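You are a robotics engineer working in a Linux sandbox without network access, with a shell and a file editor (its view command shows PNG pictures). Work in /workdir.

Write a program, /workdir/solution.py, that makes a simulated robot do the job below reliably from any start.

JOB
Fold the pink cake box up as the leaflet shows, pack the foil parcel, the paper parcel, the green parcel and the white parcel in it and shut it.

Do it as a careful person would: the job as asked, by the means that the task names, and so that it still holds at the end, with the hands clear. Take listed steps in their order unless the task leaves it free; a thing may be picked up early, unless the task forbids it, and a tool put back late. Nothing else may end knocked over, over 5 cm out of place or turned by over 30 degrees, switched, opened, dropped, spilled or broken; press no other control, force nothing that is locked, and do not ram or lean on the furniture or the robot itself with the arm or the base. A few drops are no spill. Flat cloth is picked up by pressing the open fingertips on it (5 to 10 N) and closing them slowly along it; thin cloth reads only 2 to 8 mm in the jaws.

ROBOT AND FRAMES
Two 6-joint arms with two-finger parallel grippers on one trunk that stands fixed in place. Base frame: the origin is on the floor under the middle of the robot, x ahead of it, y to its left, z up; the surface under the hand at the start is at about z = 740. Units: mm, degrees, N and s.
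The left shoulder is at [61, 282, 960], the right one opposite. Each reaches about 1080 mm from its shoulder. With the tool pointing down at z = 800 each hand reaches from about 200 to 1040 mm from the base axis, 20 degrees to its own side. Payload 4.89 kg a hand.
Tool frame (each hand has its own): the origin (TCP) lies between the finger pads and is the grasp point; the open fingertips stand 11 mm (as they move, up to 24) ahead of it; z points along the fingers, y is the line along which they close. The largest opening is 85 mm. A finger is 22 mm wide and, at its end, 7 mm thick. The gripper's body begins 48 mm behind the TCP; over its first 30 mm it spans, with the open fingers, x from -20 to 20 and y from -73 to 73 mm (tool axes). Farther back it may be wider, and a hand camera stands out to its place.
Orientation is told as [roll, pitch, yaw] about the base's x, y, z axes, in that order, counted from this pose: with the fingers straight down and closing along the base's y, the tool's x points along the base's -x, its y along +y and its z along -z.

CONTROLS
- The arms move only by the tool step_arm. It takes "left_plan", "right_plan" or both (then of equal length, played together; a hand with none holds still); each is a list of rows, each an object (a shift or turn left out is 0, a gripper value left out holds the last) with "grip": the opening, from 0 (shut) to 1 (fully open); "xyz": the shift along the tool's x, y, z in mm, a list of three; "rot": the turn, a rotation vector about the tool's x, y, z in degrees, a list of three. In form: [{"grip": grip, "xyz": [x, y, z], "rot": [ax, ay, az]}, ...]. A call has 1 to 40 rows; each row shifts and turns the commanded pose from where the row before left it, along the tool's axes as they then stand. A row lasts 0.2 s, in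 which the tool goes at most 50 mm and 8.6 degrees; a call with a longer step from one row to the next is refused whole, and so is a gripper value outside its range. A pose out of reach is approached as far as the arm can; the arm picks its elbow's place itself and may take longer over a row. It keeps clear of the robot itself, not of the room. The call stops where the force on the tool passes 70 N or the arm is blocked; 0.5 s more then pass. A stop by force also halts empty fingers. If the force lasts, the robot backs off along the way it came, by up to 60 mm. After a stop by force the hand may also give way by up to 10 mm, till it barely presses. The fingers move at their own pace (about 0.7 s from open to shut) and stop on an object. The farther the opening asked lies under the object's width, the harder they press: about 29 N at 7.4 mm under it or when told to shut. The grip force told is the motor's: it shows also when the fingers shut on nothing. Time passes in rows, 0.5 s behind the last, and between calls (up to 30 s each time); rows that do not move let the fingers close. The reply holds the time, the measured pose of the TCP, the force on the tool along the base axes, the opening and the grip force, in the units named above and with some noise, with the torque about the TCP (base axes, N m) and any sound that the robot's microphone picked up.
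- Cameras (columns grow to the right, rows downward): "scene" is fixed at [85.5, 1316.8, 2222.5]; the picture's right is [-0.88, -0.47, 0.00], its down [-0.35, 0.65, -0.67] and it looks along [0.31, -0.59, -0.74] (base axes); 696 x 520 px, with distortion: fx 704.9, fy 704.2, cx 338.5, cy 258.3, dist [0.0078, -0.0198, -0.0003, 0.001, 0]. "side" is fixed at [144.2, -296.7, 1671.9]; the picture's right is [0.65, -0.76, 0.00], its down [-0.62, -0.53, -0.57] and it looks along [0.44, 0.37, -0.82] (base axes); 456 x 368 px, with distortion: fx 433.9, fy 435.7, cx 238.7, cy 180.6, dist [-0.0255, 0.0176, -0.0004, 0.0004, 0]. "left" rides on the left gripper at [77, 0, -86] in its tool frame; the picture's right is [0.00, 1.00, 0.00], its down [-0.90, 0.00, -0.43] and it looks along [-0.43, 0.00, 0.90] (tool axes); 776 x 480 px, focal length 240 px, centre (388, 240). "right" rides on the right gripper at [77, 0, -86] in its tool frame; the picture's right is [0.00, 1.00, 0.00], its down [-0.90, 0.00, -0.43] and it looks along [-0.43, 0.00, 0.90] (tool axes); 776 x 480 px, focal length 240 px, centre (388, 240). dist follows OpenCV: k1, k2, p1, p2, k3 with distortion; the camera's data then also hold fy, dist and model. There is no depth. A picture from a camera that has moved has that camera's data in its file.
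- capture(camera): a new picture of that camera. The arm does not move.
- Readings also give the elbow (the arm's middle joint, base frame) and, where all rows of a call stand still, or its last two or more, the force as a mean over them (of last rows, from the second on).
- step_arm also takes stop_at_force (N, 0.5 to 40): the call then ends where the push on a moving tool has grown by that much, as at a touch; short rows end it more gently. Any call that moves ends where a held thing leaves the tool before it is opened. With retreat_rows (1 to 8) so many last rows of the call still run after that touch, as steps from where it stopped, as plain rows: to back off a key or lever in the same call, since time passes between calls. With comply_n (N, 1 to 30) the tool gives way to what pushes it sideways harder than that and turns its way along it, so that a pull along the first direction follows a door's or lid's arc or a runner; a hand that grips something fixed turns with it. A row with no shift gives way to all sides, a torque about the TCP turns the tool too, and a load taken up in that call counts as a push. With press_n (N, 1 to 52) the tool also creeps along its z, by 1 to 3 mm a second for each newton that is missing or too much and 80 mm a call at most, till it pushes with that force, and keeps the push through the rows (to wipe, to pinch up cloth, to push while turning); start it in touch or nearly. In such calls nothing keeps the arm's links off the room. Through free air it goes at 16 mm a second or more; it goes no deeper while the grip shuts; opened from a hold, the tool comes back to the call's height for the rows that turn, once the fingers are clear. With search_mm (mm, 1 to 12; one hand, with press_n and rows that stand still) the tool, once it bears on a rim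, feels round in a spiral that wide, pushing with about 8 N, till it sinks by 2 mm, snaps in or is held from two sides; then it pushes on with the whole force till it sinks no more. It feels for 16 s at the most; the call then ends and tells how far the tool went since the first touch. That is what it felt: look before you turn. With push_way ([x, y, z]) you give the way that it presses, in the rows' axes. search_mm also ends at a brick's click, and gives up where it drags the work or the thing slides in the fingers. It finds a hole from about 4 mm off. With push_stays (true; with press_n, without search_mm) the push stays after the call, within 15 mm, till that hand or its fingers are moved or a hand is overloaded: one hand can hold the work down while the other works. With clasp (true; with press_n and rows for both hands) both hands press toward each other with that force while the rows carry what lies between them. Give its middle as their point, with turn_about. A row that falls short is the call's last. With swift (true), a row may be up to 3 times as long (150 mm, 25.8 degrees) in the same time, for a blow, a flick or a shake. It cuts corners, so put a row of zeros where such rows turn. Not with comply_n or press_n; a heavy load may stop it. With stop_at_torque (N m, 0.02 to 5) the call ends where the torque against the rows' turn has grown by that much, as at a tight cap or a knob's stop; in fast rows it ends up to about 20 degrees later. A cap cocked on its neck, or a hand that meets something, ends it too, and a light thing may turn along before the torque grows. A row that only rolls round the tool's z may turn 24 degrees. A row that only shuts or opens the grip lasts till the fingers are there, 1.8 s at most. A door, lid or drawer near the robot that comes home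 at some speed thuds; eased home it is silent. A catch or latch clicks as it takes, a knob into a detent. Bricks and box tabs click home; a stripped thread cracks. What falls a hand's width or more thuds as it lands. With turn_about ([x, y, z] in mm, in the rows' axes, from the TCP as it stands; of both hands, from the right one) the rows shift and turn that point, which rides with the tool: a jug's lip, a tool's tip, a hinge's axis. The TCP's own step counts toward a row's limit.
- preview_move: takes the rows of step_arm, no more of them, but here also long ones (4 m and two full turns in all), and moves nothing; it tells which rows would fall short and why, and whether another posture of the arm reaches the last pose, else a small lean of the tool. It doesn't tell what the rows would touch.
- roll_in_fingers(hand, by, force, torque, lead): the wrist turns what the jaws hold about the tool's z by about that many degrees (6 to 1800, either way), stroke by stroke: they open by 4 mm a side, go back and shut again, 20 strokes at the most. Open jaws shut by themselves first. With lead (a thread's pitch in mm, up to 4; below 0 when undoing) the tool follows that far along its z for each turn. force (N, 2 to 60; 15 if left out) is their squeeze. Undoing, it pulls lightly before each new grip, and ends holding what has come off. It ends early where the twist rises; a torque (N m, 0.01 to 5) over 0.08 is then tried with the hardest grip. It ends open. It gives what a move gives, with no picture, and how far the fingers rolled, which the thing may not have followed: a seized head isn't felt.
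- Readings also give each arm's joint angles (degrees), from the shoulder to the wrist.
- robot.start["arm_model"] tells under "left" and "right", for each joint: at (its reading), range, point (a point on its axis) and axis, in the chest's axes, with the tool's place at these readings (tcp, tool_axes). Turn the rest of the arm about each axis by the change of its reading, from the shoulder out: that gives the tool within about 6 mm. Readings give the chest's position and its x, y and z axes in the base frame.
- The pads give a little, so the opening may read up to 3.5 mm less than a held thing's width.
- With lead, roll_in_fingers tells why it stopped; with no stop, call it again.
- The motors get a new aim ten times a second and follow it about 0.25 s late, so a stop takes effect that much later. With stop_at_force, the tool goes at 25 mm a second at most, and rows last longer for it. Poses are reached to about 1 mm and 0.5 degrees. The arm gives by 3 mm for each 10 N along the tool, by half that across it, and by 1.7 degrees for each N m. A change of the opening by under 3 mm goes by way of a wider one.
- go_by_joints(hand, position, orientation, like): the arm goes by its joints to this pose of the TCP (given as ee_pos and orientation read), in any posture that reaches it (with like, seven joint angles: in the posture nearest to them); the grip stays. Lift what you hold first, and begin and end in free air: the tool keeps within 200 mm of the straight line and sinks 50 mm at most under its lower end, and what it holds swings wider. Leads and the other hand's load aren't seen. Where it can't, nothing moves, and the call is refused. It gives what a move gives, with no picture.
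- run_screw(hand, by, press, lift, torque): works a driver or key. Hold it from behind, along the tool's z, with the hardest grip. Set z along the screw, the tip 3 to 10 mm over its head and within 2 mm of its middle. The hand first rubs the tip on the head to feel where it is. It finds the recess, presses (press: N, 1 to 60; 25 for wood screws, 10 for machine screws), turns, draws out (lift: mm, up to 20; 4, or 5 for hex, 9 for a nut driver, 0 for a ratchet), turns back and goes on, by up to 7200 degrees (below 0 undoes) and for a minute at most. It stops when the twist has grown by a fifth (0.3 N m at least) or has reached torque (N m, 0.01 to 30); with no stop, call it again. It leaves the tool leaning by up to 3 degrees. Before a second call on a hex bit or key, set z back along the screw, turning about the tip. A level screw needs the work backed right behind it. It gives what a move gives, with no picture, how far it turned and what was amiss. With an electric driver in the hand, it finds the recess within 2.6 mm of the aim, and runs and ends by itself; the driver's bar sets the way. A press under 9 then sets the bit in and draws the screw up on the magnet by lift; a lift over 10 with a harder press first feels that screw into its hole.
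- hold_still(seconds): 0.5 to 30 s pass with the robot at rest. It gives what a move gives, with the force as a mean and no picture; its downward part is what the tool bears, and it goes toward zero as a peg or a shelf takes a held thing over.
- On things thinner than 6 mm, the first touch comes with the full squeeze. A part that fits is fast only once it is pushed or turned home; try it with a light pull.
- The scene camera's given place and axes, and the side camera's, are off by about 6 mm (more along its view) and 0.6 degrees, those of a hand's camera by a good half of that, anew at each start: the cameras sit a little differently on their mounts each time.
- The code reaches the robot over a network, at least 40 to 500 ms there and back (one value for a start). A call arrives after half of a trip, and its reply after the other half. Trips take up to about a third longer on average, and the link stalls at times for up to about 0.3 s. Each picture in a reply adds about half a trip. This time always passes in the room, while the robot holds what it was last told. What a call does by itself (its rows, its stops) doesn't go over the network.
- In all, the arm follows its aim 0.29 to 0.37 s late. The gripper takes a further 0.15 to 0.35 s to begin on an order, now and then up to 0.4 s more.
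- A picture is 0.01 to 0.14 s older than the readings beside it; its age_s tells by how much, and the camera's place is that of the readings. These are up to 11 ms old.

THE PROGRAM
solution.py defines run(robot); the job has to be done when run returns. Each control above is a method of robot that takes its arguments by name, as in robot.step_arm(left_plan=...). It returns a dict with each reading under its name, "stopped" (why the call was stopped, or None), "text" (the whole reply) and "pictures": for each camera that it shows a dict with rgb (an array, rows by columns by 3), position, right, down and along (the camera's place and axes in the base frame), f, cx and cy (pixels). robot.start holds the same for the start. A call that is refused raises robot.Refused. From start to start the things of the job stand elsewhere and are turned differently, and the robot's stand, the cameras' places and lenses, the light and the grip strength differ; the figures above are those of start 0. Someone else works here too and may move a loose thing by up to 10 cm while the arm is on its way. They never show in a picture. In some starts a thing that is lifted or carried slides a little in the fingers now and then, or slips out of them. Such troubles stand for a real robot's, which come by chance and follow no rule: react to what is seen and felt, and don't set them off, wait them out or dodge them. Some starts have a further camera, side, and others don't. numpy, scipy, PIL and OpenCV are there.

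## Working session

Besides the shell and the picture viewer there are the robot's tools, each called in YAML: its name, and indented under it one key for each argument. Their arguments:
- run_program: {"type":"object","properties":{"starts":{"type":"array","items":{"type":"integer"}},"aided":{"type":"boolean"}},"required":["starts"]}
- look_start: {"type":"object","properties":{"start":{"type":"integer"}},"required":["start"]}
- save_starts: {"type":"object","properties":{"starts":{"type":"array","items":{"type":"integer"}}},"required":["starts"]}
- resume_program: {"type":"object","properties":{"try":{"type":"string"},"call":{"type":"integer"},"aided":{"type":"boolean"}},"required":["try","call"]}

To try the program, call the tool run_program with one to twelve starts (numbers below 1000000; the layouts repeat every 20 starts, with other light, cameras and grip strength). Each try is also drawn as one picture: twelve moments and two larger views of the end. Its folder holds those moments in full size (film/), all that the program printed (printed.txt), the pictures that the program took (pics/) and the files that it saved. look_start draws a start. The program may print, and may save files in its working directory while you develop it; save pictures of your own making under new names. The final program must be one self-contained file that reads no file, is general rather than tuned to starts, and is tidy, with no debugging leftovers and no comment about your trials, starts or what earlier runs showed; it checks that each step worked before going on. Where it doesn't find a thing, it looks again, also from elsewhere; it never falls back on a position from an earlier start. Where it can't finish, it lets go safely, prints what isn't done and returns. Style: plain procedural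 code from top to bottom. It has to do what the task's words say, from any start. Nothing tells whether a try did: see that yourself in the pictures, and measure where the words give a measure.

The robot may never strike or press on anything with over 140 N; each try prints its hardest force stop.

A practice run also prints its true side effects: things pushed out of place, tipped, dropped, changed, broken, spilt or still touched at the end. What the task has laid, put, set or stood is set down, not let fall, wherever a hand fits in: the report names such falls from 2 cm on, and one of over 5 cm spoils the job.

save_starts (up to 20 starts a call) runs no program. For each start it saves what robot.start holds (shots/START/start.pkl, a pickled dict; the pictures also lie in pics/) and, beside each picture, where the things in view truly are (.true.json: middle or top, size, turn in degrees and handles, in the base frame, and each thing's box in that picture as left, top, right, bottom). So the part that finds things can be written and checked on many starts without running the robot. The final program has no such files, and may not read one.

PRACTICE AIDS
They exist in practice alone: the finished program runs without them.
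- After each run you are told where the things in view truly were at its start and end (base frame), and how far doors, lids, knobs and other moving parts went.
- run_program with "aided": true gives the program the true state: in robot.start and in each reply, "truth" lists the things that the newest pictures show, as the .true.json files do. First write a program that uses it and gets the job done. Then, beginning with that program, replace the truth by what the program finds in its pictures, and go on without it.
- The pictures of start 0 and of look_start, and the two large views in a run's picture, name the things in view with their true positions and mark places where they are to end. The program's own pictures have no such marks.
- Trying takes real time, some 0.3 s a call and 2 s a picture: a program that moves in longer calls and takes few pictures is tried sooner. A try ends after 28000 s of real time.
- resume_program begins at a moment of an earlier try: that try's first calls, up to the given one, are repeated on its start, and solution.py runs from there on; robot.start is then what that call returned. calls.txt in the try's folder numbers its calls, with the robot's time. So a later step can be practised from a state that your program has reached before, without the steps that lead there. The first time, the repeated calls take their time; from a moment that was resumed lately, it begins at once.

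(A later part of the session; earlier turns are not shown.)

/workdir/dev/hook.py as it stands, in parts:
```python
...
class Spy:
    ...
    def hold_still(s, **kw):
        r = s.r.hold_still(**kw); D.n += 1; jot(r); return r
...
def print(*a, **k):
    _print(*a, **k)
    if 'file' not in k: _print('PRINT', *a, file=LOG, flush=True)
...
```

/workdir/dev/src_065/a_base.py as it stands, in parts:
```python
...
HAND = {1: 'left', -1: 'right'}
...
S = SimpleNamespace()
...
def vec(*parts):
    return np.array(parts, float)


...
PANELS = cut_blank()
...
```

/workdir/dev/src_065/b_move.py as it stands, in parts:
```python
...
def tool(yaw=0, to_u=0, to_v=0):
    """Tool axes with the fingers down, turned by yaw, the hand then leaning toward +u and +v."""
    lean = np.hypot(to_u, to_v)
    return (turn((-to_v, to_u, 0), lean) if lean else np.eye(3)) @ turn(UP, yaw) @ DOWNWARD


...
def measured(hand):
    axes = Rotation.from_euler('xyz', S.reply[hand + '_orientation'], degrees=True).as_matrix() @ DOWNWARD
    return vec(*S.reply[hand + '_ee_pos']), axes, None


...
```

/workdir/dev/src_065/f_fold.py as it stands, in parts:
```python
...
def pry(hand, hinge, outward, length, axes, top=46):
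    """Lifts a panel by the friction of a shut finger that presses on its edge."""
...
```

```bash
cd /workdir && cat runs/*_start178/printed.txt; ls -d runs/*_start178; grep -n "def hold_floor" -A14 src/f_fold.py; grep -n "def pry" -A32 src/f_fold.py; cat runs/065_start189/calls.txt | sed -n 140,215p | paste - - - ; ls runs/065_start189/pics | grep png | tr '\n' ' '
```

```text
While trying to lock the right wall: the left hand was stopped: stopped in row 1 (left hand): the force on the tool passed its limit at 70 N (the readings are from after the stop); the commanded pose is now the measured one
The box is folded, packed and shut.
While trying to pack the paper parcel: the parcel came down on something
While trying to pack the paper parcel: the parcel came down on something
While trying to pack the paper parcel: the parcel came down on something
Not done, nor what follows it: pack the paper parcel
While trying to pack the foil parcel: the fingers did not get round the parcel
While trying to pack the foil parcel: the fingers did not get round the parcel
While trying to pack the foil parcel: the fingers did not get round the parcel
While trying to pack the paper parcel: the fingers did not get round the parcel
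While trying to pack the paper parcel: the fingers did not get round the parcel
While trying to pack the paper parcel: the fingers did not get round the parcel
While trying to pack the paper parcel: the fingers did not get round the parcel
While trying to pack the paper parcel: the fingers did not get round the parcel
Not done, nor what follows it: pack the paper parcel
The box is folded, packed and shut.
runs/061_start178
runs/062_start178
runs/063_start178
runs/064_start178
203:def hold_floor(s):
204-    """The far hand pins the floor for work on this side."""
205-    hold_down(HAND[-s], (-4, -s * (15 if -s in S.locked else 24)), tool(0, 0, -s * 18), 28)
206-
207-
208-def raise_outer_wall(s):
209-    """Pries up the side's far end; a leaning finger then runs in under it like a ramp."""
210-    def under(v, z, lean):
211-        return pose((-8, s * v, z), tool(-90 * s, 0, s * lean))
212-
213-    hand = HAND[s]
214-    hold_floor(s)
215-    if S.folds[f'{hand} outer wall'] < 15:
216-        pry(hand, (-8, s * 172), (0, s), 65.5, tool(-90 * s), top=53)
217-        wait(2)
5:def pry(hand, hinge, outward, length, axes, top=46):
6-    """Lifts a panel by the friction of a shut finger that presses on its edge."""
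7-    def swing(first, last):
8-        def rim(angle):
9-            return length * (outward * cos(angle) + UP * sin(angle))
10-        start = tip_of(hand)
11-        press(hand, -outward, 14, [pose(start + rim(angle) - rim(first), axes) for angle in np.arange(last, first, -1.4)[::-1]])
12-        return tip_of(hand) - start
13-
14-    outward = vec(*outward, 0)
15-    edge = vec(*hinge, 0) + outward * (length + 11)
16-    reach(hand, pose(edge + outward * 8 + UP * 35, axes, 0), 85)
17-    if move(hand, [pose(edge + outward * 8 + UP * 6, axes)], speed=5, stop_at_force=5):
18-        raise Trouble('the finger came down on something')
19-    if not move(hand, [pose(edge + outward * 7 - UP * 4, axes)], speed=0.7, stop_at_force=2):
20-        raise Trouble('the table was not felt')
21-    if not move(hand, [pose(edge - outward * 10 + UP * (tip_of(hand)[2] - 0.4), axes)], speed=0.6, stop_at_force=4):
22-        return
23-    press(hand, -outward, 14)
24-    # The slant of the first stroke tells how far up the panel stood already.
25-    chord = swing(0, 22)
26-    angle = max(22, np.degrees(np.arctan2(-chord @ outward, chord[2])) + 7)
27-    if angle < top - 5:
28-        chord += swing(angle, top)
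29-    if -chord @ outward > 0.75 * length:
30-        raise Trouble('the finger lost the edge')
31-
32-
33-def overhang(least=0):
34-    """How far the spot from which the front wall is pried lies beyond the table's safe part, or short of a least x."""
35-    x, y, _ = on_table(S.place, (-148, -55, 0))
36-    return max(np.polyval(S.front, y) + 12, least) - x
37-
140 488.8 s step_arm	141 492.2 s step_arm	142 495.8 s step_arm
143 511.4 s hold_still	144 514.2 s step_arm	145 515.4 s step_arm
146 516.9 s step_arm	147 518.5 s step_arm	148 524.6 s step_arm
149 524.8 s capture	150 529.2 s step_arm	151 529.4 s capture
152 535.5 s step_arm	153 539.3 s step_arm	154 542.9 s step_arm
155 544.5 s step_arm	156 548.3 s step_arm	157 550.2 s step_arm
158 554.0 s step_arm	159 556.6 s step_arm	160 558.2 s step_arm
161 562.2 s step_arm	162 567.6 s step_arm	163 570.2 s hold_still
164 572.2 s step_arm	165 574.8 s step_arm	166 577.2 s step_arm
167 582.8 s step_arm	168 593.4 s hold_still	169 597.7 s step_arm
170 599.3 s step_arm	171 601.0 s step_arm	172 606.9 s step_arm
173 607.0 s capture	174 611.5 s step_arm	175 611.6 s capture
176 617.4 s step_arm	177 621.0 s step_arm	178 624.4 s step_arm
179 626.0 s step_arm	180 629.5 s step_arm	181 631.5 s step_arm
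182 635.0 s step_arm	183 636.9 s step_arm	184 638.5 s step_arm
185 640.2 s step_arm	186 641.8 s step_arm	187 643.4 s step_arm
188 647.8 s step_arm	189 648.0 s capture	190 652.5 s step_arm
191 652.6 s capture	192 657.5 s step_arm	193 661.1 s step_arm
194 665.0 s step_arm	195 666.6 s step_arm	196 671.0 s step_arm
197 673.0 s step_arm	198 676.2 s step_arm	199 677.6 s step_arm
200 679.2 s step_arm	201 683.2 s step_arm	202 688.6 s step_arm
203 690.2 s step_arm	204 691.8 s step_arm	205 696.7 s step_arm
206 696.9 s capture	207 701.5 s step_arm	208 701.6 s capture
209 706.8 s step_arm	210 710.4 s step_arm	211 714.1 s step_arm
212 715.7 s step_arm	213 719.3 s step_arm	214 721.3 s step_arm
215 723.8 s step_arm		
000_left.png 000_right.png 000_scene.png 000_side.png 002_right.png 005_right.png 007_right.png 010_left.png 012_left.png 041_left.png 043_right.png 059_left.png 062_right.png 083_left.png 085_right.png 113_left.png 116_right.png 126_left.png 128_right.png 159_left.png 161_right.png 186_left.png 188_right.png 213_left.png 215_right.png 230_left.png 232_right.png 248_left.png 250_right.png 273_left.png 275_right.png 300_left.png 302_right.png 310_left.png 312_right.png 335_left.png 337_right.png 345_left.png 347_right.png 363_left.png 365_right.png 383_left.png 385_right.png 401_left.png 403_right.png 406_right.png 408_right.png 412_right.png 420_left.png 422_right.png 426_right.png 428_right.png 430_right.png 434_right.png 442_left.png 444_right.png 447_right.png 455_left.png 457_right.png 460_right.png 462_right.png 464_right.png 468_right.png 476_left.png 478_right.png 482_right.png 489_left.png 491_right.png 494_right.png 496_right.png 498_right.png 502_right.png 511_left.png 513_right.png 516_right.png 548_left.png 550_right.png 552_right.png 
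```

```bash
cd /workdir && python3 - <<'E'
from PIL import Image, ImageDraw
r='runs/065_start181/pics/'
fs=['504_right','536_left','538_right','540_right','555_left','557_right','559_right','574_left','576_right','578_right']
im=Image.new('RGB',(4*388,3*240))
for i,f in enumerate(fs):
    x=Image.open(r+f+'.png').convert('RGB').crop((194,20,582,260))
    ImageDraw.Draw(x).text((3,3),f,fill='yellow')
    im.paste(x,(i%4*388,i//4*240))
im.save('/tmp/s181.png')
E
```

```text
(no output)
```

View /tmp/s181.png

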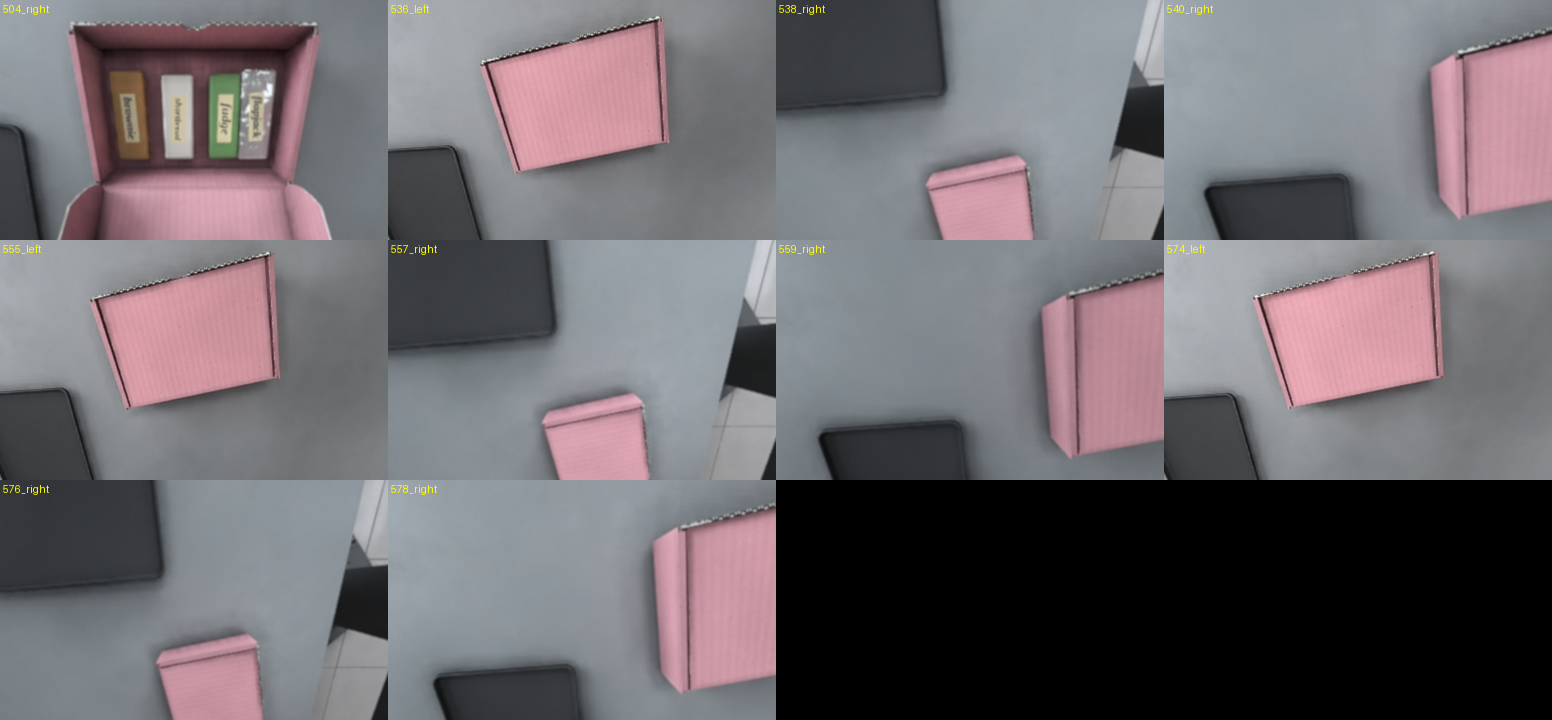

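```bash
cd /workdir && cp solution.py dev/final_065.py && cat > solution.py <<'E'
def run(robot):
    print(robot.start['text'])
    for i in range(24):
        r = robot.hold_still(seconds=0.5)
        print(r['time'], r['left_wrist_force'], r['left_ee_pos'], r['left_orientation'], r['left_width'], r['stopped'])
E
```

```text
(no output)
```

resume_program:
  try: "065_start189"
  call: 179

```text
start 189: the program ran to its end; ended at 654 s after 24 calls; force stops 0; side effects: cake box is still touched; picture: runs/066_start189/film.png
truly, at the start (base frame, mm): pink cake box middle [479.0, 164.0, 741.0], turned -120.0 degrees; foil parcel middle [494.0, -163.0, 754.0], turned -95.0 degrees; pink cake box inside top [482.0, 162.0, 742.0], turned -120.0 degrees; paper parcel middle [556.0, -166.0, 754.0], turned -96.0 degrees; green parcel middle [618.0, -170.0, 754.0], turned -97.0 degrees; white parcel middle [680.0, -174.0, 754.0], turned -98.0 degrees; pink cake box back wall middle [564.0, 116.0, 741.0], turned to -0.0 degrees (shut 90.0, open 0.0); pink cake box left back ear middle [628.0, 232.0, 741.0], turned to 0.0 degrees (shut 90.0, open 0.0); pink cake box lid middle [648.0, 68.0, 741.0], turned to 0.0 degrees (shut 90.0, open 0.0); pink cake box left outer wall middle [547.0, 284.0, 741.0], turned to 0.0 degrees (shut 90.0, open 0.0); pink cake box right back ear middle [497.0, 1.0, 741.0], turned to 0.0 degrees (shut 90.0, open 0.0); pink cake box right outer wall middle [411.0, 44.0, 741.0], turned to 0.0 degrees (shut 90.0, open 0.0); pink cake box front wall middle [394.0, 212.0, 741.0], turned to 0.0 degrees (shut 90.0, open 0.0); pink cake box left lid wing middle [710.0, 173.0, 741.0], turned to 0.0 degrees (shut 90.0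, open 0.0); pink cake box left wall top middle [564.0, 314.0, 741.0], turned to 0.0 degrees (shut 90.0, open 0.0); pink cake box right lid wing middle [590.0, -39.0, 741.0], turned to 0.0 degrees (shut 90.0, open 0.0)
truly, at the end (base frame, mm): pink cake box middle [514.0, 280.0, 741.0], turned -90.0 degrees; foil parcel middle [494.0, -163.0, 754.0], turned -95.0 degrees; pink cake box inside top [518.0, 280.0, 742.0], turned -90.0 degrees; paper parcel middle [556.0, -166.0, 754.0], turned -96.0 degrees; green parcel middle [618.0, -170.0, 754.0], turned -97.0 degrees; white parcel middle [680.0, -174.0, 754.0], turned -98.0 degrees; pink cake box front wall middle [442.0, 280.0, 772.0], turned to 79.2 degrees (shut 90.0, open 0.0); pink cake box left front ear middle [471.0, 386.0, 776.0], turned to 85.0 degrees (shut 90.0, open 0.0); pink cake box back wall middle [586.0, 280.0, 772.0], turned to 78.8 degrees (shut 90.0, open 0.0); pink cake box left back ear middle [557.0, 388.0, 777.0], turned to 81.9 degrees (shut 90.0, open 0.0); pink cake box left outer wall middle [514.0, 407.0, 765.0], turned to 48.6 degrees (shut 90.0, open 0.0); pink cake box left wall top middle [514.0, 430.0, 791.0], turned to 0.8 degrees (shut 90.0, open 0.0); pink cake box left inner wall middle [514.0, 440.0, 823.0], turned to 25.4 degrees (shut 90.0, open 0.0); pink cake box right front ear middle [471.0, 173.0, 776.0], turned to 82.1 degrees (shut 90.0, open 0.0); pink cake box right back ear middle [557.0, 173.0, 777.0], turned to 83.0 degrees (shut 90.0, open 0.0); pink cake box lid middle [632.0, 280.0, 855.0], turned to -27.0 degrees (shut 90.0, open 0.0)
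truly, parts that move: pink cake box back wall turns from 90 (shut) to 0 (open) degrees: -0 at the start, -0.1 to 155.6 on the way, 78.8 at the end; pink cake box left back ear turns from 90 (shut) to 0 (open) degrees: 0 at the start, -27.6 to 137.9 on the way, 81.9 at the end; pink cake box lid turns from 90 (shut) to 0 (open) degrees: 0 at the start, -53.3 to 1 on the way, -27 at the end; pink cake box left outer wall turns from 90 (shut) to 0 (open) degrees: 0 at the start, -0.1 to 88.9 on the way, 48.6 at the end; pink cake box right back ear turns from 90 (shut) to 0 (open) degrees: 0 at the start, -51.3 to 139.5 on the way, 83 at the end; pink cake box right outer wall turns from 90 (shut) to 0 (open) degrees: 0 at the start, -0.4 to 0.1 on the way, 0 at the end; pink cake box front wall turns from 90 (shut) to 0 (open) degrees: 0 at the start, 0 to 149.4 on the way, 79.2 at the end; pink cake box left lid wing turns from 90 (shut) to 0 (open) degrees: 0 at the start, 0 to 0.2 on the way, 0.1 at the end
.48, 21.57]
left_still pressing with: 28
left_moment: [-0.07, 0.2, -0.01]
left_width: 0.1
left_grasp_force: 16.1
left_joint angles: [-13.2, 21.9, 0.0, 132.2, 149.7, 72.5, -14.0]
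left_elbow: [216.3, 448.4, 1354.0]
right_ee_pos: [440.3, -179.0, 1100.6]
right_orientation: [0.0, 0.0, 0.1]
right_wrist_force: [0.2, 0.4, 0.1]
right_mean force: [-0.09, -0.01, -0.03]
right_moment: [-0.01, -0.03, -0.01]
right_width: 84.7
right_grasp_force: 0.0
right_joint angles: [15.1, -8.0, 0.0, 103.7, 95.6, 90.0, 15.0]
right_elbow: [1.4, -428.5, 1380.6]
left joints allow a turn about the tool's z of: [160.0, -180.0]
chest position: [-0.6, -0.1, 960.0]
chest axes: [[1.0, 0.0, 0.0007], [0.0, 1.0, 0.0003], [-0.0007, -0.0003, 1.0]]
627.1 [-7.9, 0.7, 28.2] [508.0, 312.4, 764.4] [-18.0, 0.1, -0.1] 0.1 None
628.2 [-8.1, 0.6, 29.0] [508.0, 312.4, 764.4] [-18.0, 0.0, -0.1] 0.1 None
629.4 [-8.0, 1.0, 29.2] [508.1, 312.3, 764.4] [-18.0, 0.0, -0.1] 0.1 None
630.5 [-7.5, 1.0, 29.4] [508.1, 312.3, 764.4] [-18.0, 0.0, -0.2] 0.1 None
631.7 [-8.1, 1.4, 29.2] [508.2, 312.3, 764.4] [-18.0, 0.0, -0.2] 0.1 None
632.8 [-7.3, 0.5, 29.2] [508.2, 312.3, 764.4] [-18.0, 0.0, -0.2] 0.1 None
634.0 [-6.9, 0.5, 29.7] [508.3, 312.3, 764.4] [-18.0, 0.0, -0.2] 0.1 None
635.1 [-7.0, 1.4, 29.2] [508.3, 312.3, 764.4] [-18.0, 0.0, -0.2] 0.1 None
636.3 [-7.2, 1.3, 29.5] [508.4, 312.3, 764.4] [-18.0, 0.0, -0.2] 0.1 None
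637.4 [-6.5, 0.9, 28.3] [508.4, 312.3, 764.4] [-18.0, 0.0, -0.2] 0.1 None
638.6 [-7.6, 0.6, 28.1] [508.7, 312.2, 764.6] [-18.0, 0.0, -0.2] 0.1 None
639.7 [-6.9, 1.8, 28.4] [508.7, 312.2, 764.6] [-18.0, 0.0, -0.2] 0.1 None
640.9 [-6.5, 0.4, 27.7] [508.7, 312.2, 764.6] [-18.0, 0.0, -0.2] 0.1 None
642.0 [-6.5, 0.7, 28.1] [508.8, 312.2, 764.6] [-18.0, 0.0, -0.2] 0.1 None
643.2 [-6.6, 0.6, 28.6] [508.8, 312.2, 764.6] [-18.0, 0.0, -0.2] 0.1 None
644.4 [-5.9, 0.7, 29.1] [508.9, 312.2, 764.6] [-18.0, -0.1, -0.2] 0.1 None
645.5 [-5.7, 1.1, 28.2] [508.9, 312.2, 764.6] [-18.0, -0.1, -0.2] 0.1 None
646.6 [-5.2, 0.6, 27.9] [508.9, 312.2, 764.6] [-18.0, -0.1, -0.2] 0.1 None
647.8 [-6.1, -0.1, 29.1] [509.0, 312.2, 764.6] [-18.1, -0.1, -0.2] 0.1 None
649.0 [-5.6, 0.9, 27.7] [509.0, 312.2, 764.6] [-18.1, -0.1, -0.2] 0.1 None
650.1 [-5.6, 0.1, 28.3] [509.1, 312.2, 764.6] [-18.0, -0.1, -0.2] 0.1 None
651.3 [-5.1, 0.2, 27.6] [509.1, 312.2, 764.6] [-18.1, -0.1, -0.2] 0.1 None
652.4 [-4.6, 0.4, 29.2] [509.1, 312.2, 764.6] [-18.1, -0.1, -0.2] 0.1 None
653.5 [-4.7, 1.3, 28.9] [509.2, 312.2, 764.6] [-18.1, -0.1, -0.2] 0.1 None
```

```bash
cd /workdir && cp dev/final_065.py solution.py && cat >> solution.py <<'E'


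def run(robot):
    global note
    S.robot, S.reply, S.pressing, S.station = robot, robot.start, {'left'}, None
    S.clicks, S.locked = 0, set()
    S.aim = {hand: measured(hand) for hand in HAND.values()}
    S.doubt = {hand: np.diag([1, 1, 1, 0.1, 0.1, 0.1]) for hand in HAND.values()}
    S.place, S.folds = vec(514, 280, 0), dict.fromkeys(PANELS, 0.0)
    old = note
    def note(r):
        old(r)
        print(r['time'], 'L', r['left_wrist_force'], r['left_ee_pos'], 'R', r['right_wrist_force'], r['right_ee_pos'], r['stopped'])
    try:
        pry('right', (-8, -172), (0, -1), 65.5, tool(90), top=53)
    except Trouble as t:
        print(t, S.reply['text'])
E
```

```text
(no output)
```

resume_program:
  try: "065_start189"
  call: 179

```text
start 189: the program ran to its end; ended at 650 s after 7 calls; force stops 0; side effects: cake box is still touched; cake box right inner is still touched; picture: runs/067_start189/film.png
truly, at the start (base frame, mm): pink cake box middle [479.0, 164.0, 741.0], turned -120.0 degrees; foil parcel middle [494.0, -163.0, 754.0], turned -95.0 degrees; pink cake box inside top [482.0, 162.0, 742.0], turned -120.0 degrees; paper parcel middle [556.0, -166.0, 754.0], turned -96.0 degrees; green parcel middle [618.0, -170.0, 754.0], turned -97.0 degrees; white parcel middle [680.0, -174.0, 754.0], turned -98.0 degrees; pink cake box back wall middle [564.0, 116.0, 741.0], turned to -0.0 degrees (shut 90.0, open 0.0); pink cake box left back ear middle [628.0, 232.0, 741.0], turned to 0.0 degrees (shut 90.0, open 0.0); pink cake box lid middle [648.0, 68.0, 741.0], turned to 0.0 degrees (shut 90.0, open 0.0); pink cake box left outer wall middle [547.0, 284.0, 741.0], turned to 0.0 degrees (shut 90.0, open 0.0);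 pink cake box right back ear middle [497.0, 1.0, 741.0], turned to 0.0 degrees (shut 90.0, open 0.0); pink cake box right outer wall middle [411.0, 44.0, 741.0], turned to 0.0 degrees (shut 90.0, open 0.0); pink cake box front wall middle [394.0, 212.0, 741.0], turned to 0.0 degrees (shut 90.0, open 0.0); pink cake box left lid wing middle [710.0, 173.0, 741.0], turned to 0.0 degrees (shut 90.0, open 0.0); pink cake box left wall top middle [564.0, 314.0, 741.0], turned to 0.0 degrees (shut 90.0, open 0.0); pink cake box right lid wing middle [590.0, -39.0, 741.0], turned to 0.0 degrees (shut 90.0, open 0.0)
truly, at the end (base frame, mm): pink cake box middle [514.0, 282.0, 741.0], turned -90.0 degrees; foil parcel middle [494.0, -163.0, 754.0], turned -95.0 degrees; pink cake box inside top [518.0, 282.0, 742.0], turned -90.0 degrees; paper parcel middle [556.0, -166.0, 754.0], turned -96.0 degrees; green parcel middle [618.0, -170.0, 754.0], turned -97.0 degrees; white parcel middle [680.0, -174.0, 754.0], turned -98.0 degrees; pink cake box right inner wall middle [514.0, 94.0, 770.0], turned to 55.5 degrees (shut 90.0, open 0.0); pink cake box front wall middle [442.0, 282.0, 772.0], turned to 79.2 degrees (shut 90.0, open 0.0); pink cake box back wall middle [586.0, 282.0, 772.0], turned to 78.7 degrees (shut 90.0, open 0.0); pink cake box left front ear middle [471.0, 388.0, 776.0], turned to 84.9 degrees (shut 90.0, open 0.0); pink cake box right wall top middle [514.0, 110.0, 741.0], turned to 9.0 degrees (shut 90.0, open 0.0); pink cake box left back ear middle [557.0, 390.0, 777.0], turned to 81.7 degrees (shut 90.0, open 0.0); pink cake box left outer wall middle [514.0, 409.0, 765.0], turned to 48.2 degrees (shut 90.0, open 0.0); pink cake box right outer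 wall middle [514.0, 144.0, 741.0], turned to -0.1 degrees (shut 90.0, open 0.0); pink cake box right front ear middle [471.0, 174.0, 776.0], turned to 82.1 degrees (shut 90.0, open 0.0); pink cake box left wall top middle [514.0, 432.0, 791.0], turned to 0.8 degrees (shut 90.0, open 0.0)
truly, parts that move: pink cake box back wall turns from 90 (shut) to 0 (open) degrees: -0 at the start, -0 to 78.8 on the way, 78.7 at the end; pink cake box left back ear turns from 90 (shut) to 0 (open) degrees: 0 at the start, 0 to 81.9 on the way, 81.7 at the end; pink cake box lid turns from 90 (shut) to 0 (open) degrees: 0 at the start, -27 to 0 on the way, -27 at the end; pink cake box left outer wall turns from 90 (shut) to 0 (open) degrees: 0 at the start, 0 to 48.6 on the way, 48.2 at the end; pink cake box right back ear turns from 90 (shut) to 0 (open) degrees: 0 at the start, 0 to 83 on the way, 83 at the end; pink cake box right outer wall turns from 90 (shut) to 0 (open) degrees: 0 at the start, -0.1 to 0.1 on the way, -0.1 at the end; pink cake box front wall turns from 90 (shut) to 0 (open) degrees: 0 at the start, 0 to 79.2 on the way, 79.2 at the end; pink cake box left lid wing turns from 90 (shut) to 0 (open) degrees: 0 at the start, 0 to 0 on the way, 0 at the end
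629.5 L [-7.1, 0.2, 27.7] [508.1, 312.4, 764.4] R [0.9, 0.6, 0.0] [505.5, 22.9, 798.5] None
631.5 L [-8.0, 0.3, 28.5] [508.2, 312.3, 764.4] R [-0.4, -0.2, 0.2] [505.0, 23.5, 769.7] None
634.4 L [-6.9, 0.5, 28.9] [508.3, 312.3, 764.4] R [0.1, -0.1, 0.5] [506.1, 24.1, 764.2] stopped in row 11 (right hand): the force on the tool changed by as much as was asked; the commanded pose now lies on the row's line, as far along as the tool got
638.5 L [-5.9, 0.0, 28.7] [508.6, 312.6, 764.6] R [0.5, -0.7, -1.3] [506.2, 32.1, 764.4] stopped in row 17 (right hand): the force on the tool changed by as much as was asked; the commanded pose now lies on the row's line, as far along as the tool got
640.1 L [-4.8, 2.8, 27.4] [508.9, 313.0, 764.5] R [-0.5, -9.7, 2.9] [506.5, 33.5, 763.9] None
644.1 L [-5.7, 4.1, 28.7] [509.2, 313.4, 764.5] R [1.4, -10.9, 3.6] [507.1, 39.1, 789.7] None
649.5 L [-5.1, 5.1, 27.6] [509.3, 313.5, 764.5] R [-0.1, -3.2, 7.0] [507.0, 68.9, 819.3] None
```

```bash
cd /workdir && ./mk final && cmp solution.py runs/065_start181/solution.py && echo same && python3 - <<'E'
from PIL import Image, ImageDraw
import glob,os
im=Image.new('RGB',(1600,1000))
items=[('181','536_left',(270,20,510,170)),('181','574_left',(270,20,510,170)),('181','540_right',(440,40,680,190)),('189','548_left',(270,20,510,170))]
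for i,(r,f,box) in enumerate(items):
    x=Image.open(f'runs/065_start{r}/pics/{f}.png').convert('RGB').crop(box).resize((800,500),Image.BICUBIC)
    ImageDraw.Draw(x).text((3,3),r+' '+f,fill='yellow')
    im.paste(x,(i%2*800,i//2*500))
im.save('/tmp/s181b.png')
E
sed -n 1,80p src/e_look.py; tail -62 runs/065_start181/calls.txt | paste - - - -
```

```text
same


# ---------------------------------------------------------------- looking at the box

def snap(hand):
    return make_view(hand, S.robot.capture(camera=hand)['pictures'][hand])


def view_from(hand, x, y, height, yaw):
    """A picture taken with the hand's camera at this height over a point of the table."""
    axes = tool(yaw)
    travel({hand: (vec(x, y, TABLE + height) - axes @ vec(77, 0, -86), axes, 85)})
    return snap(hand)


def wide_views(offset):
    return [view_from('right', x + offset, y, 490, yaw) for x, y, yaw in ((430, 0, 0), (540, 0, 90), (660, 100, 170))]


def find_box(views, folds):
    guesses = [guess for guess in (search_box(view, folds) for view in views) if guess is not None]
    return max(guesses, key=lambda guess: pink_covered(views, guess, folds), default=None)


def survey():
    """Finds the flat blank, and by it the errors of the camera mounts; then maps the table."""
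    for offset in (0, 60, -40):
        views = wide_views(offset)
        place = find_box(views, S.folds)
        if place is None:
            continue
        x, y, _ = on_table(place, (70, 0, 0))
        views += [view_from('left', x - 110, y, 470, 0), view_from('left', min(x, 560), y + 110, 450, -90)]
        travel({})
        place, _, mount, share = fit_outline(views, place, S.folds, mounts=('left', 'right'))
        if share > 0.55:
            S.place, S.mount = vec(*place[:2], wrap(place[2] - 45) + 45), mount
            S.front, S.room = map_table(views)
            S.cover = find_cover(views)
            return
    raise GiveUp('the flat box was not found')


def measure_box(views, place, folds, creases):
    """Tries every angle for the creases in doubt, then fits the whole outline."""
    def merit(name, angle):
        return pink_covered(views, place, {**folds, name: angle}) - abs(angle - expected[name])

    expected = dict(folds)
    loose = [name for name in ('front wall', 'back wall', 'lid', 'flap', 'left outer wall', 'right outer wall') if folds[name]]
    for _ in range(2):
        place, folds, _, _ = fit_outline(views, place, folds, loose)
        for name in creases:
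            folds[name] = max([folds[name], *range(-60 if name == 'lid' else -30 if 'ear' in name else 0, 121, 6)], key=lambda angle: merit(name, angle))
    place, folds, _, share = fit_outline(views, place, folds, sorted({*loose, *creases}))
    return place, folds, share


def look(creases=()):
    """Finds the box anew, first where it should be, and measures the creases named. It may also be as it was seen last."""
    def best_fit(places):
        fits = [measure_box(views, place, folds, creases) for place, folds in zip(places, shapes) if place is not None]
        merits = [pink_covered(views, place, folds) * (0.97 if k else 1) for k, (place, folds, _) in enumerate(fits)]
        return fits[np.argmax(merits)] if fits else (None, None, 0)

    x, y, _ = on_table(S.place, (30, 0, 0))
    views = [view_from('left', x - 30, y, 400, 0), view_from('right', x, y - 190, 370, 90)]
    if lid_slope() > 160:
        # Only from low at the side does a lid that is ajar look unlike a shut one.
        views.append(view_from('right', x - 45, y - 195, 270, 0))
    shapes = [S.folds] + [S.seen_folds] * (S.seen_folds != S.folds)
    place, folds, share = best_fit([S.place] * 2)
    for offset in (0, 60):
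        if share < 0.6:
            views += wide_views(offset)
            place, folds, share = best_fit([find_box(views, folds) for folds in shapes])
    if share < 0.5:
        raise GiveUp('the box was not found again')
    S.place, S.folds, S.seen_folds = vec(*place[:2], wrap(place[2] - 45) + 45), folds, dict(folds)
    travel({})
459 1362.8 s step_arm	460 1366.7 s step_arm	461 1369.0 s step_arm	462 1371.3 s step_arm
463 1373.5 s step_arm	464 1375.8 s step_arm	465 1377.5 s step_arm	466 1379.2 s step_arm
467 1381.3 s step_arm	468 1383.6 s step_arm	469 1385.7 s step_arm	470 1387.8 s step_arm
471 1389.5 s step_arm	472 1393.5 s step_arm	473 1414.1 s hold_still	474 1416.5 s step_arm
475 1419.2 s step_arm	476 1420.7 s step_arm	477 1422.2 s step_arm	478 1426.7 s step_arm
479 1426.7 s capture	480 1431.1 s step_arm	481 1431.1 s capture	482 1435.9 s step_arm
483 1435.9 s capture	484 1441.6 s step_arm	485 1445.7 s step_arm	486 1449.2 s step_arm
487 1451.5 s step_arm	488 1454.0 s step_arm	489 1462.7 s step_arm	490 1468.5 s step_arm
491 1489.1 s hold_still	492 1491.5 s step_arm	493 1494.2 s step_arm	494 1495.7 s step_arm
495 1497.2 s step_arm	496 1501.7 s step_arm	497 1501.8 s capture	498 1506.1 s step_arm
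499 1506.2 s capture	500 1510.9 s step_arm	501 1511.0 s capture	502 1516.7 s step_arm
503 1520.6 s step_arm	504 1524.1 s step_arm	505 1526.4 s step_arm	506 1528.7 s step_arm
507 1537.4 s step_arm	508 1542.9 s step_arm	509 1563.5 s hold_still	510 1566.6 s step_arm
511 1569.3 s step_arm	512 1570.8 s step_arm	513 1572.2 s step_arm	514 1576.7 s step_arm
515 1576.8 s capture	516 1581.1 s step_arm	517 1581.2 s capture	518 1585.9 s step_arm
519 1585.9 s capture	520 1592.0 s step_arm		
```

View /tmp/s181b.png

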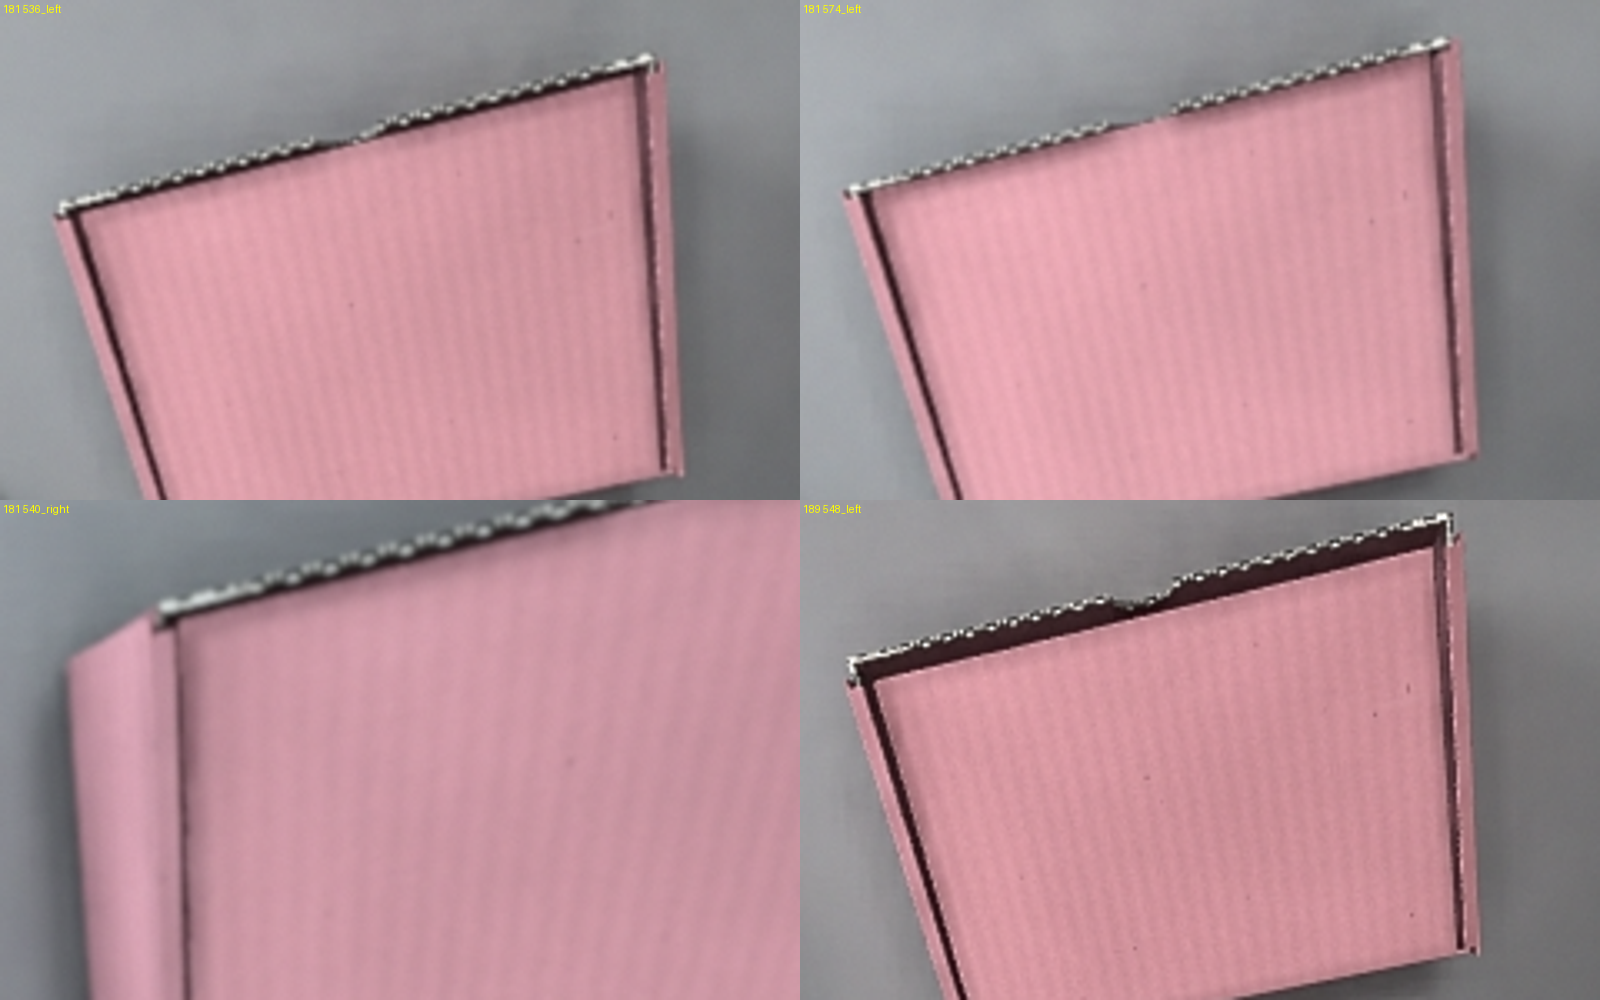

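View /workdir/runs/065_start181/film.png

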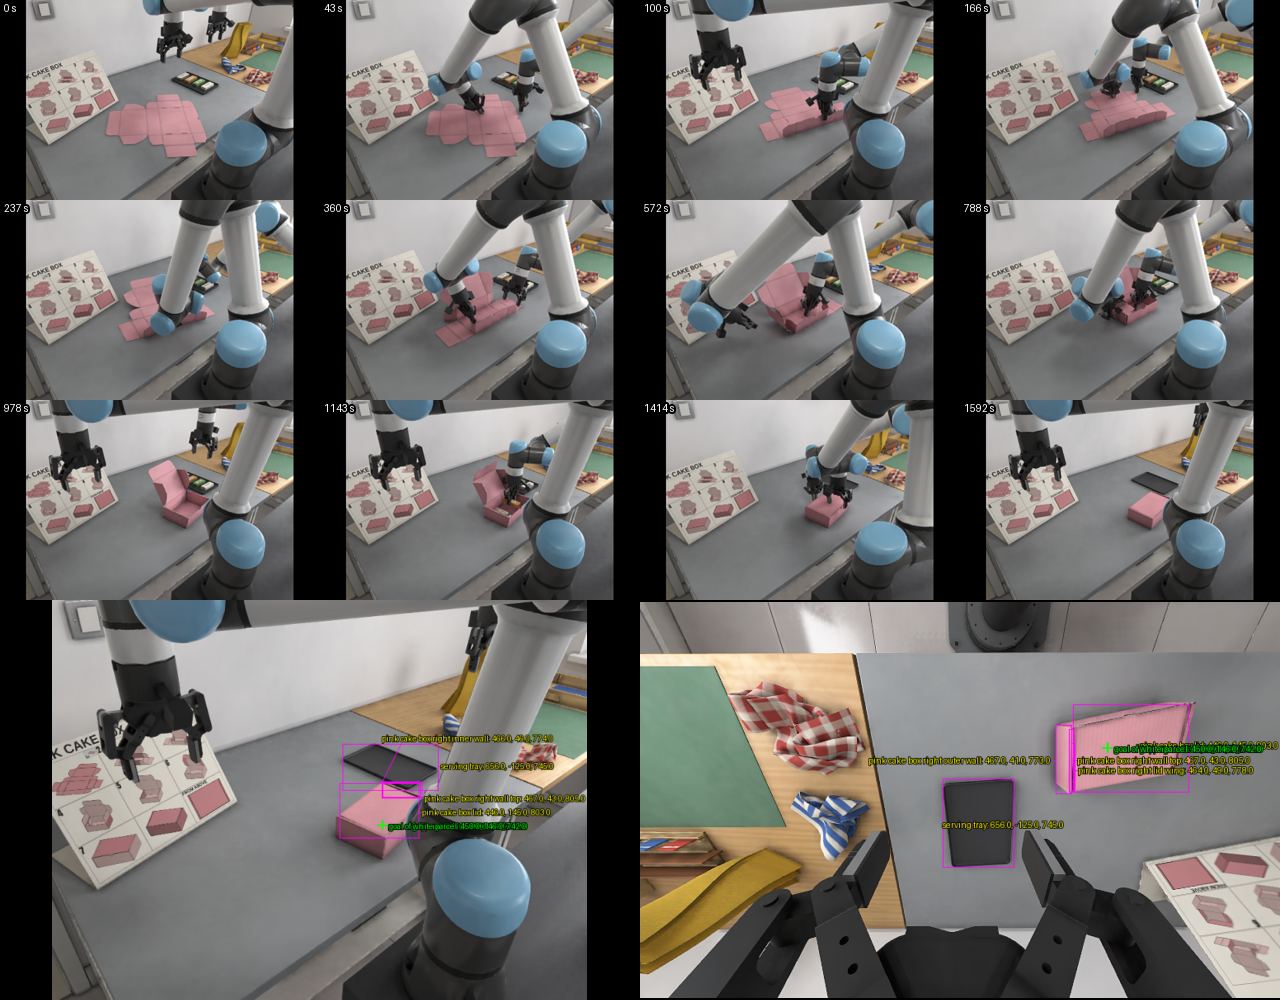

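```bash
cd /workdir && cmp solution.py runs/065_start191/solution.py && echo "solution.py is the file that was tried" && grep -n -i -E "trial|debug|todo|earlier run|truth|pickle|imwrite|[^_a-z]open\(" solution.py; head -20 solution.py
```

```text
solution.py is the file that was tried
"""Folds the pink cake box, packs the four parcels and shuts it.

Box frame: the origin lies on the table under the middle of the box's floor, u points
toward the lid, v to the left of that and z up. A side is +1 (left) or -1 (right).
"""
import contextlib
import re
from types import SimpleNamespace

import cv2
import numpy as np
from scipy.ndimage import map_coordinates
from scipy.optimize import least_squares, minimize
from scipy.spatial.transform import Rotation

TABLE = 740.0
UP = np.array([0.0, 0.0, 1.0])
DOWNWARD = np.diag([-1.0, 1.0, -1.0])
HAND = {1: 'left', -1: 'right'}
EAR_IN = 65
```

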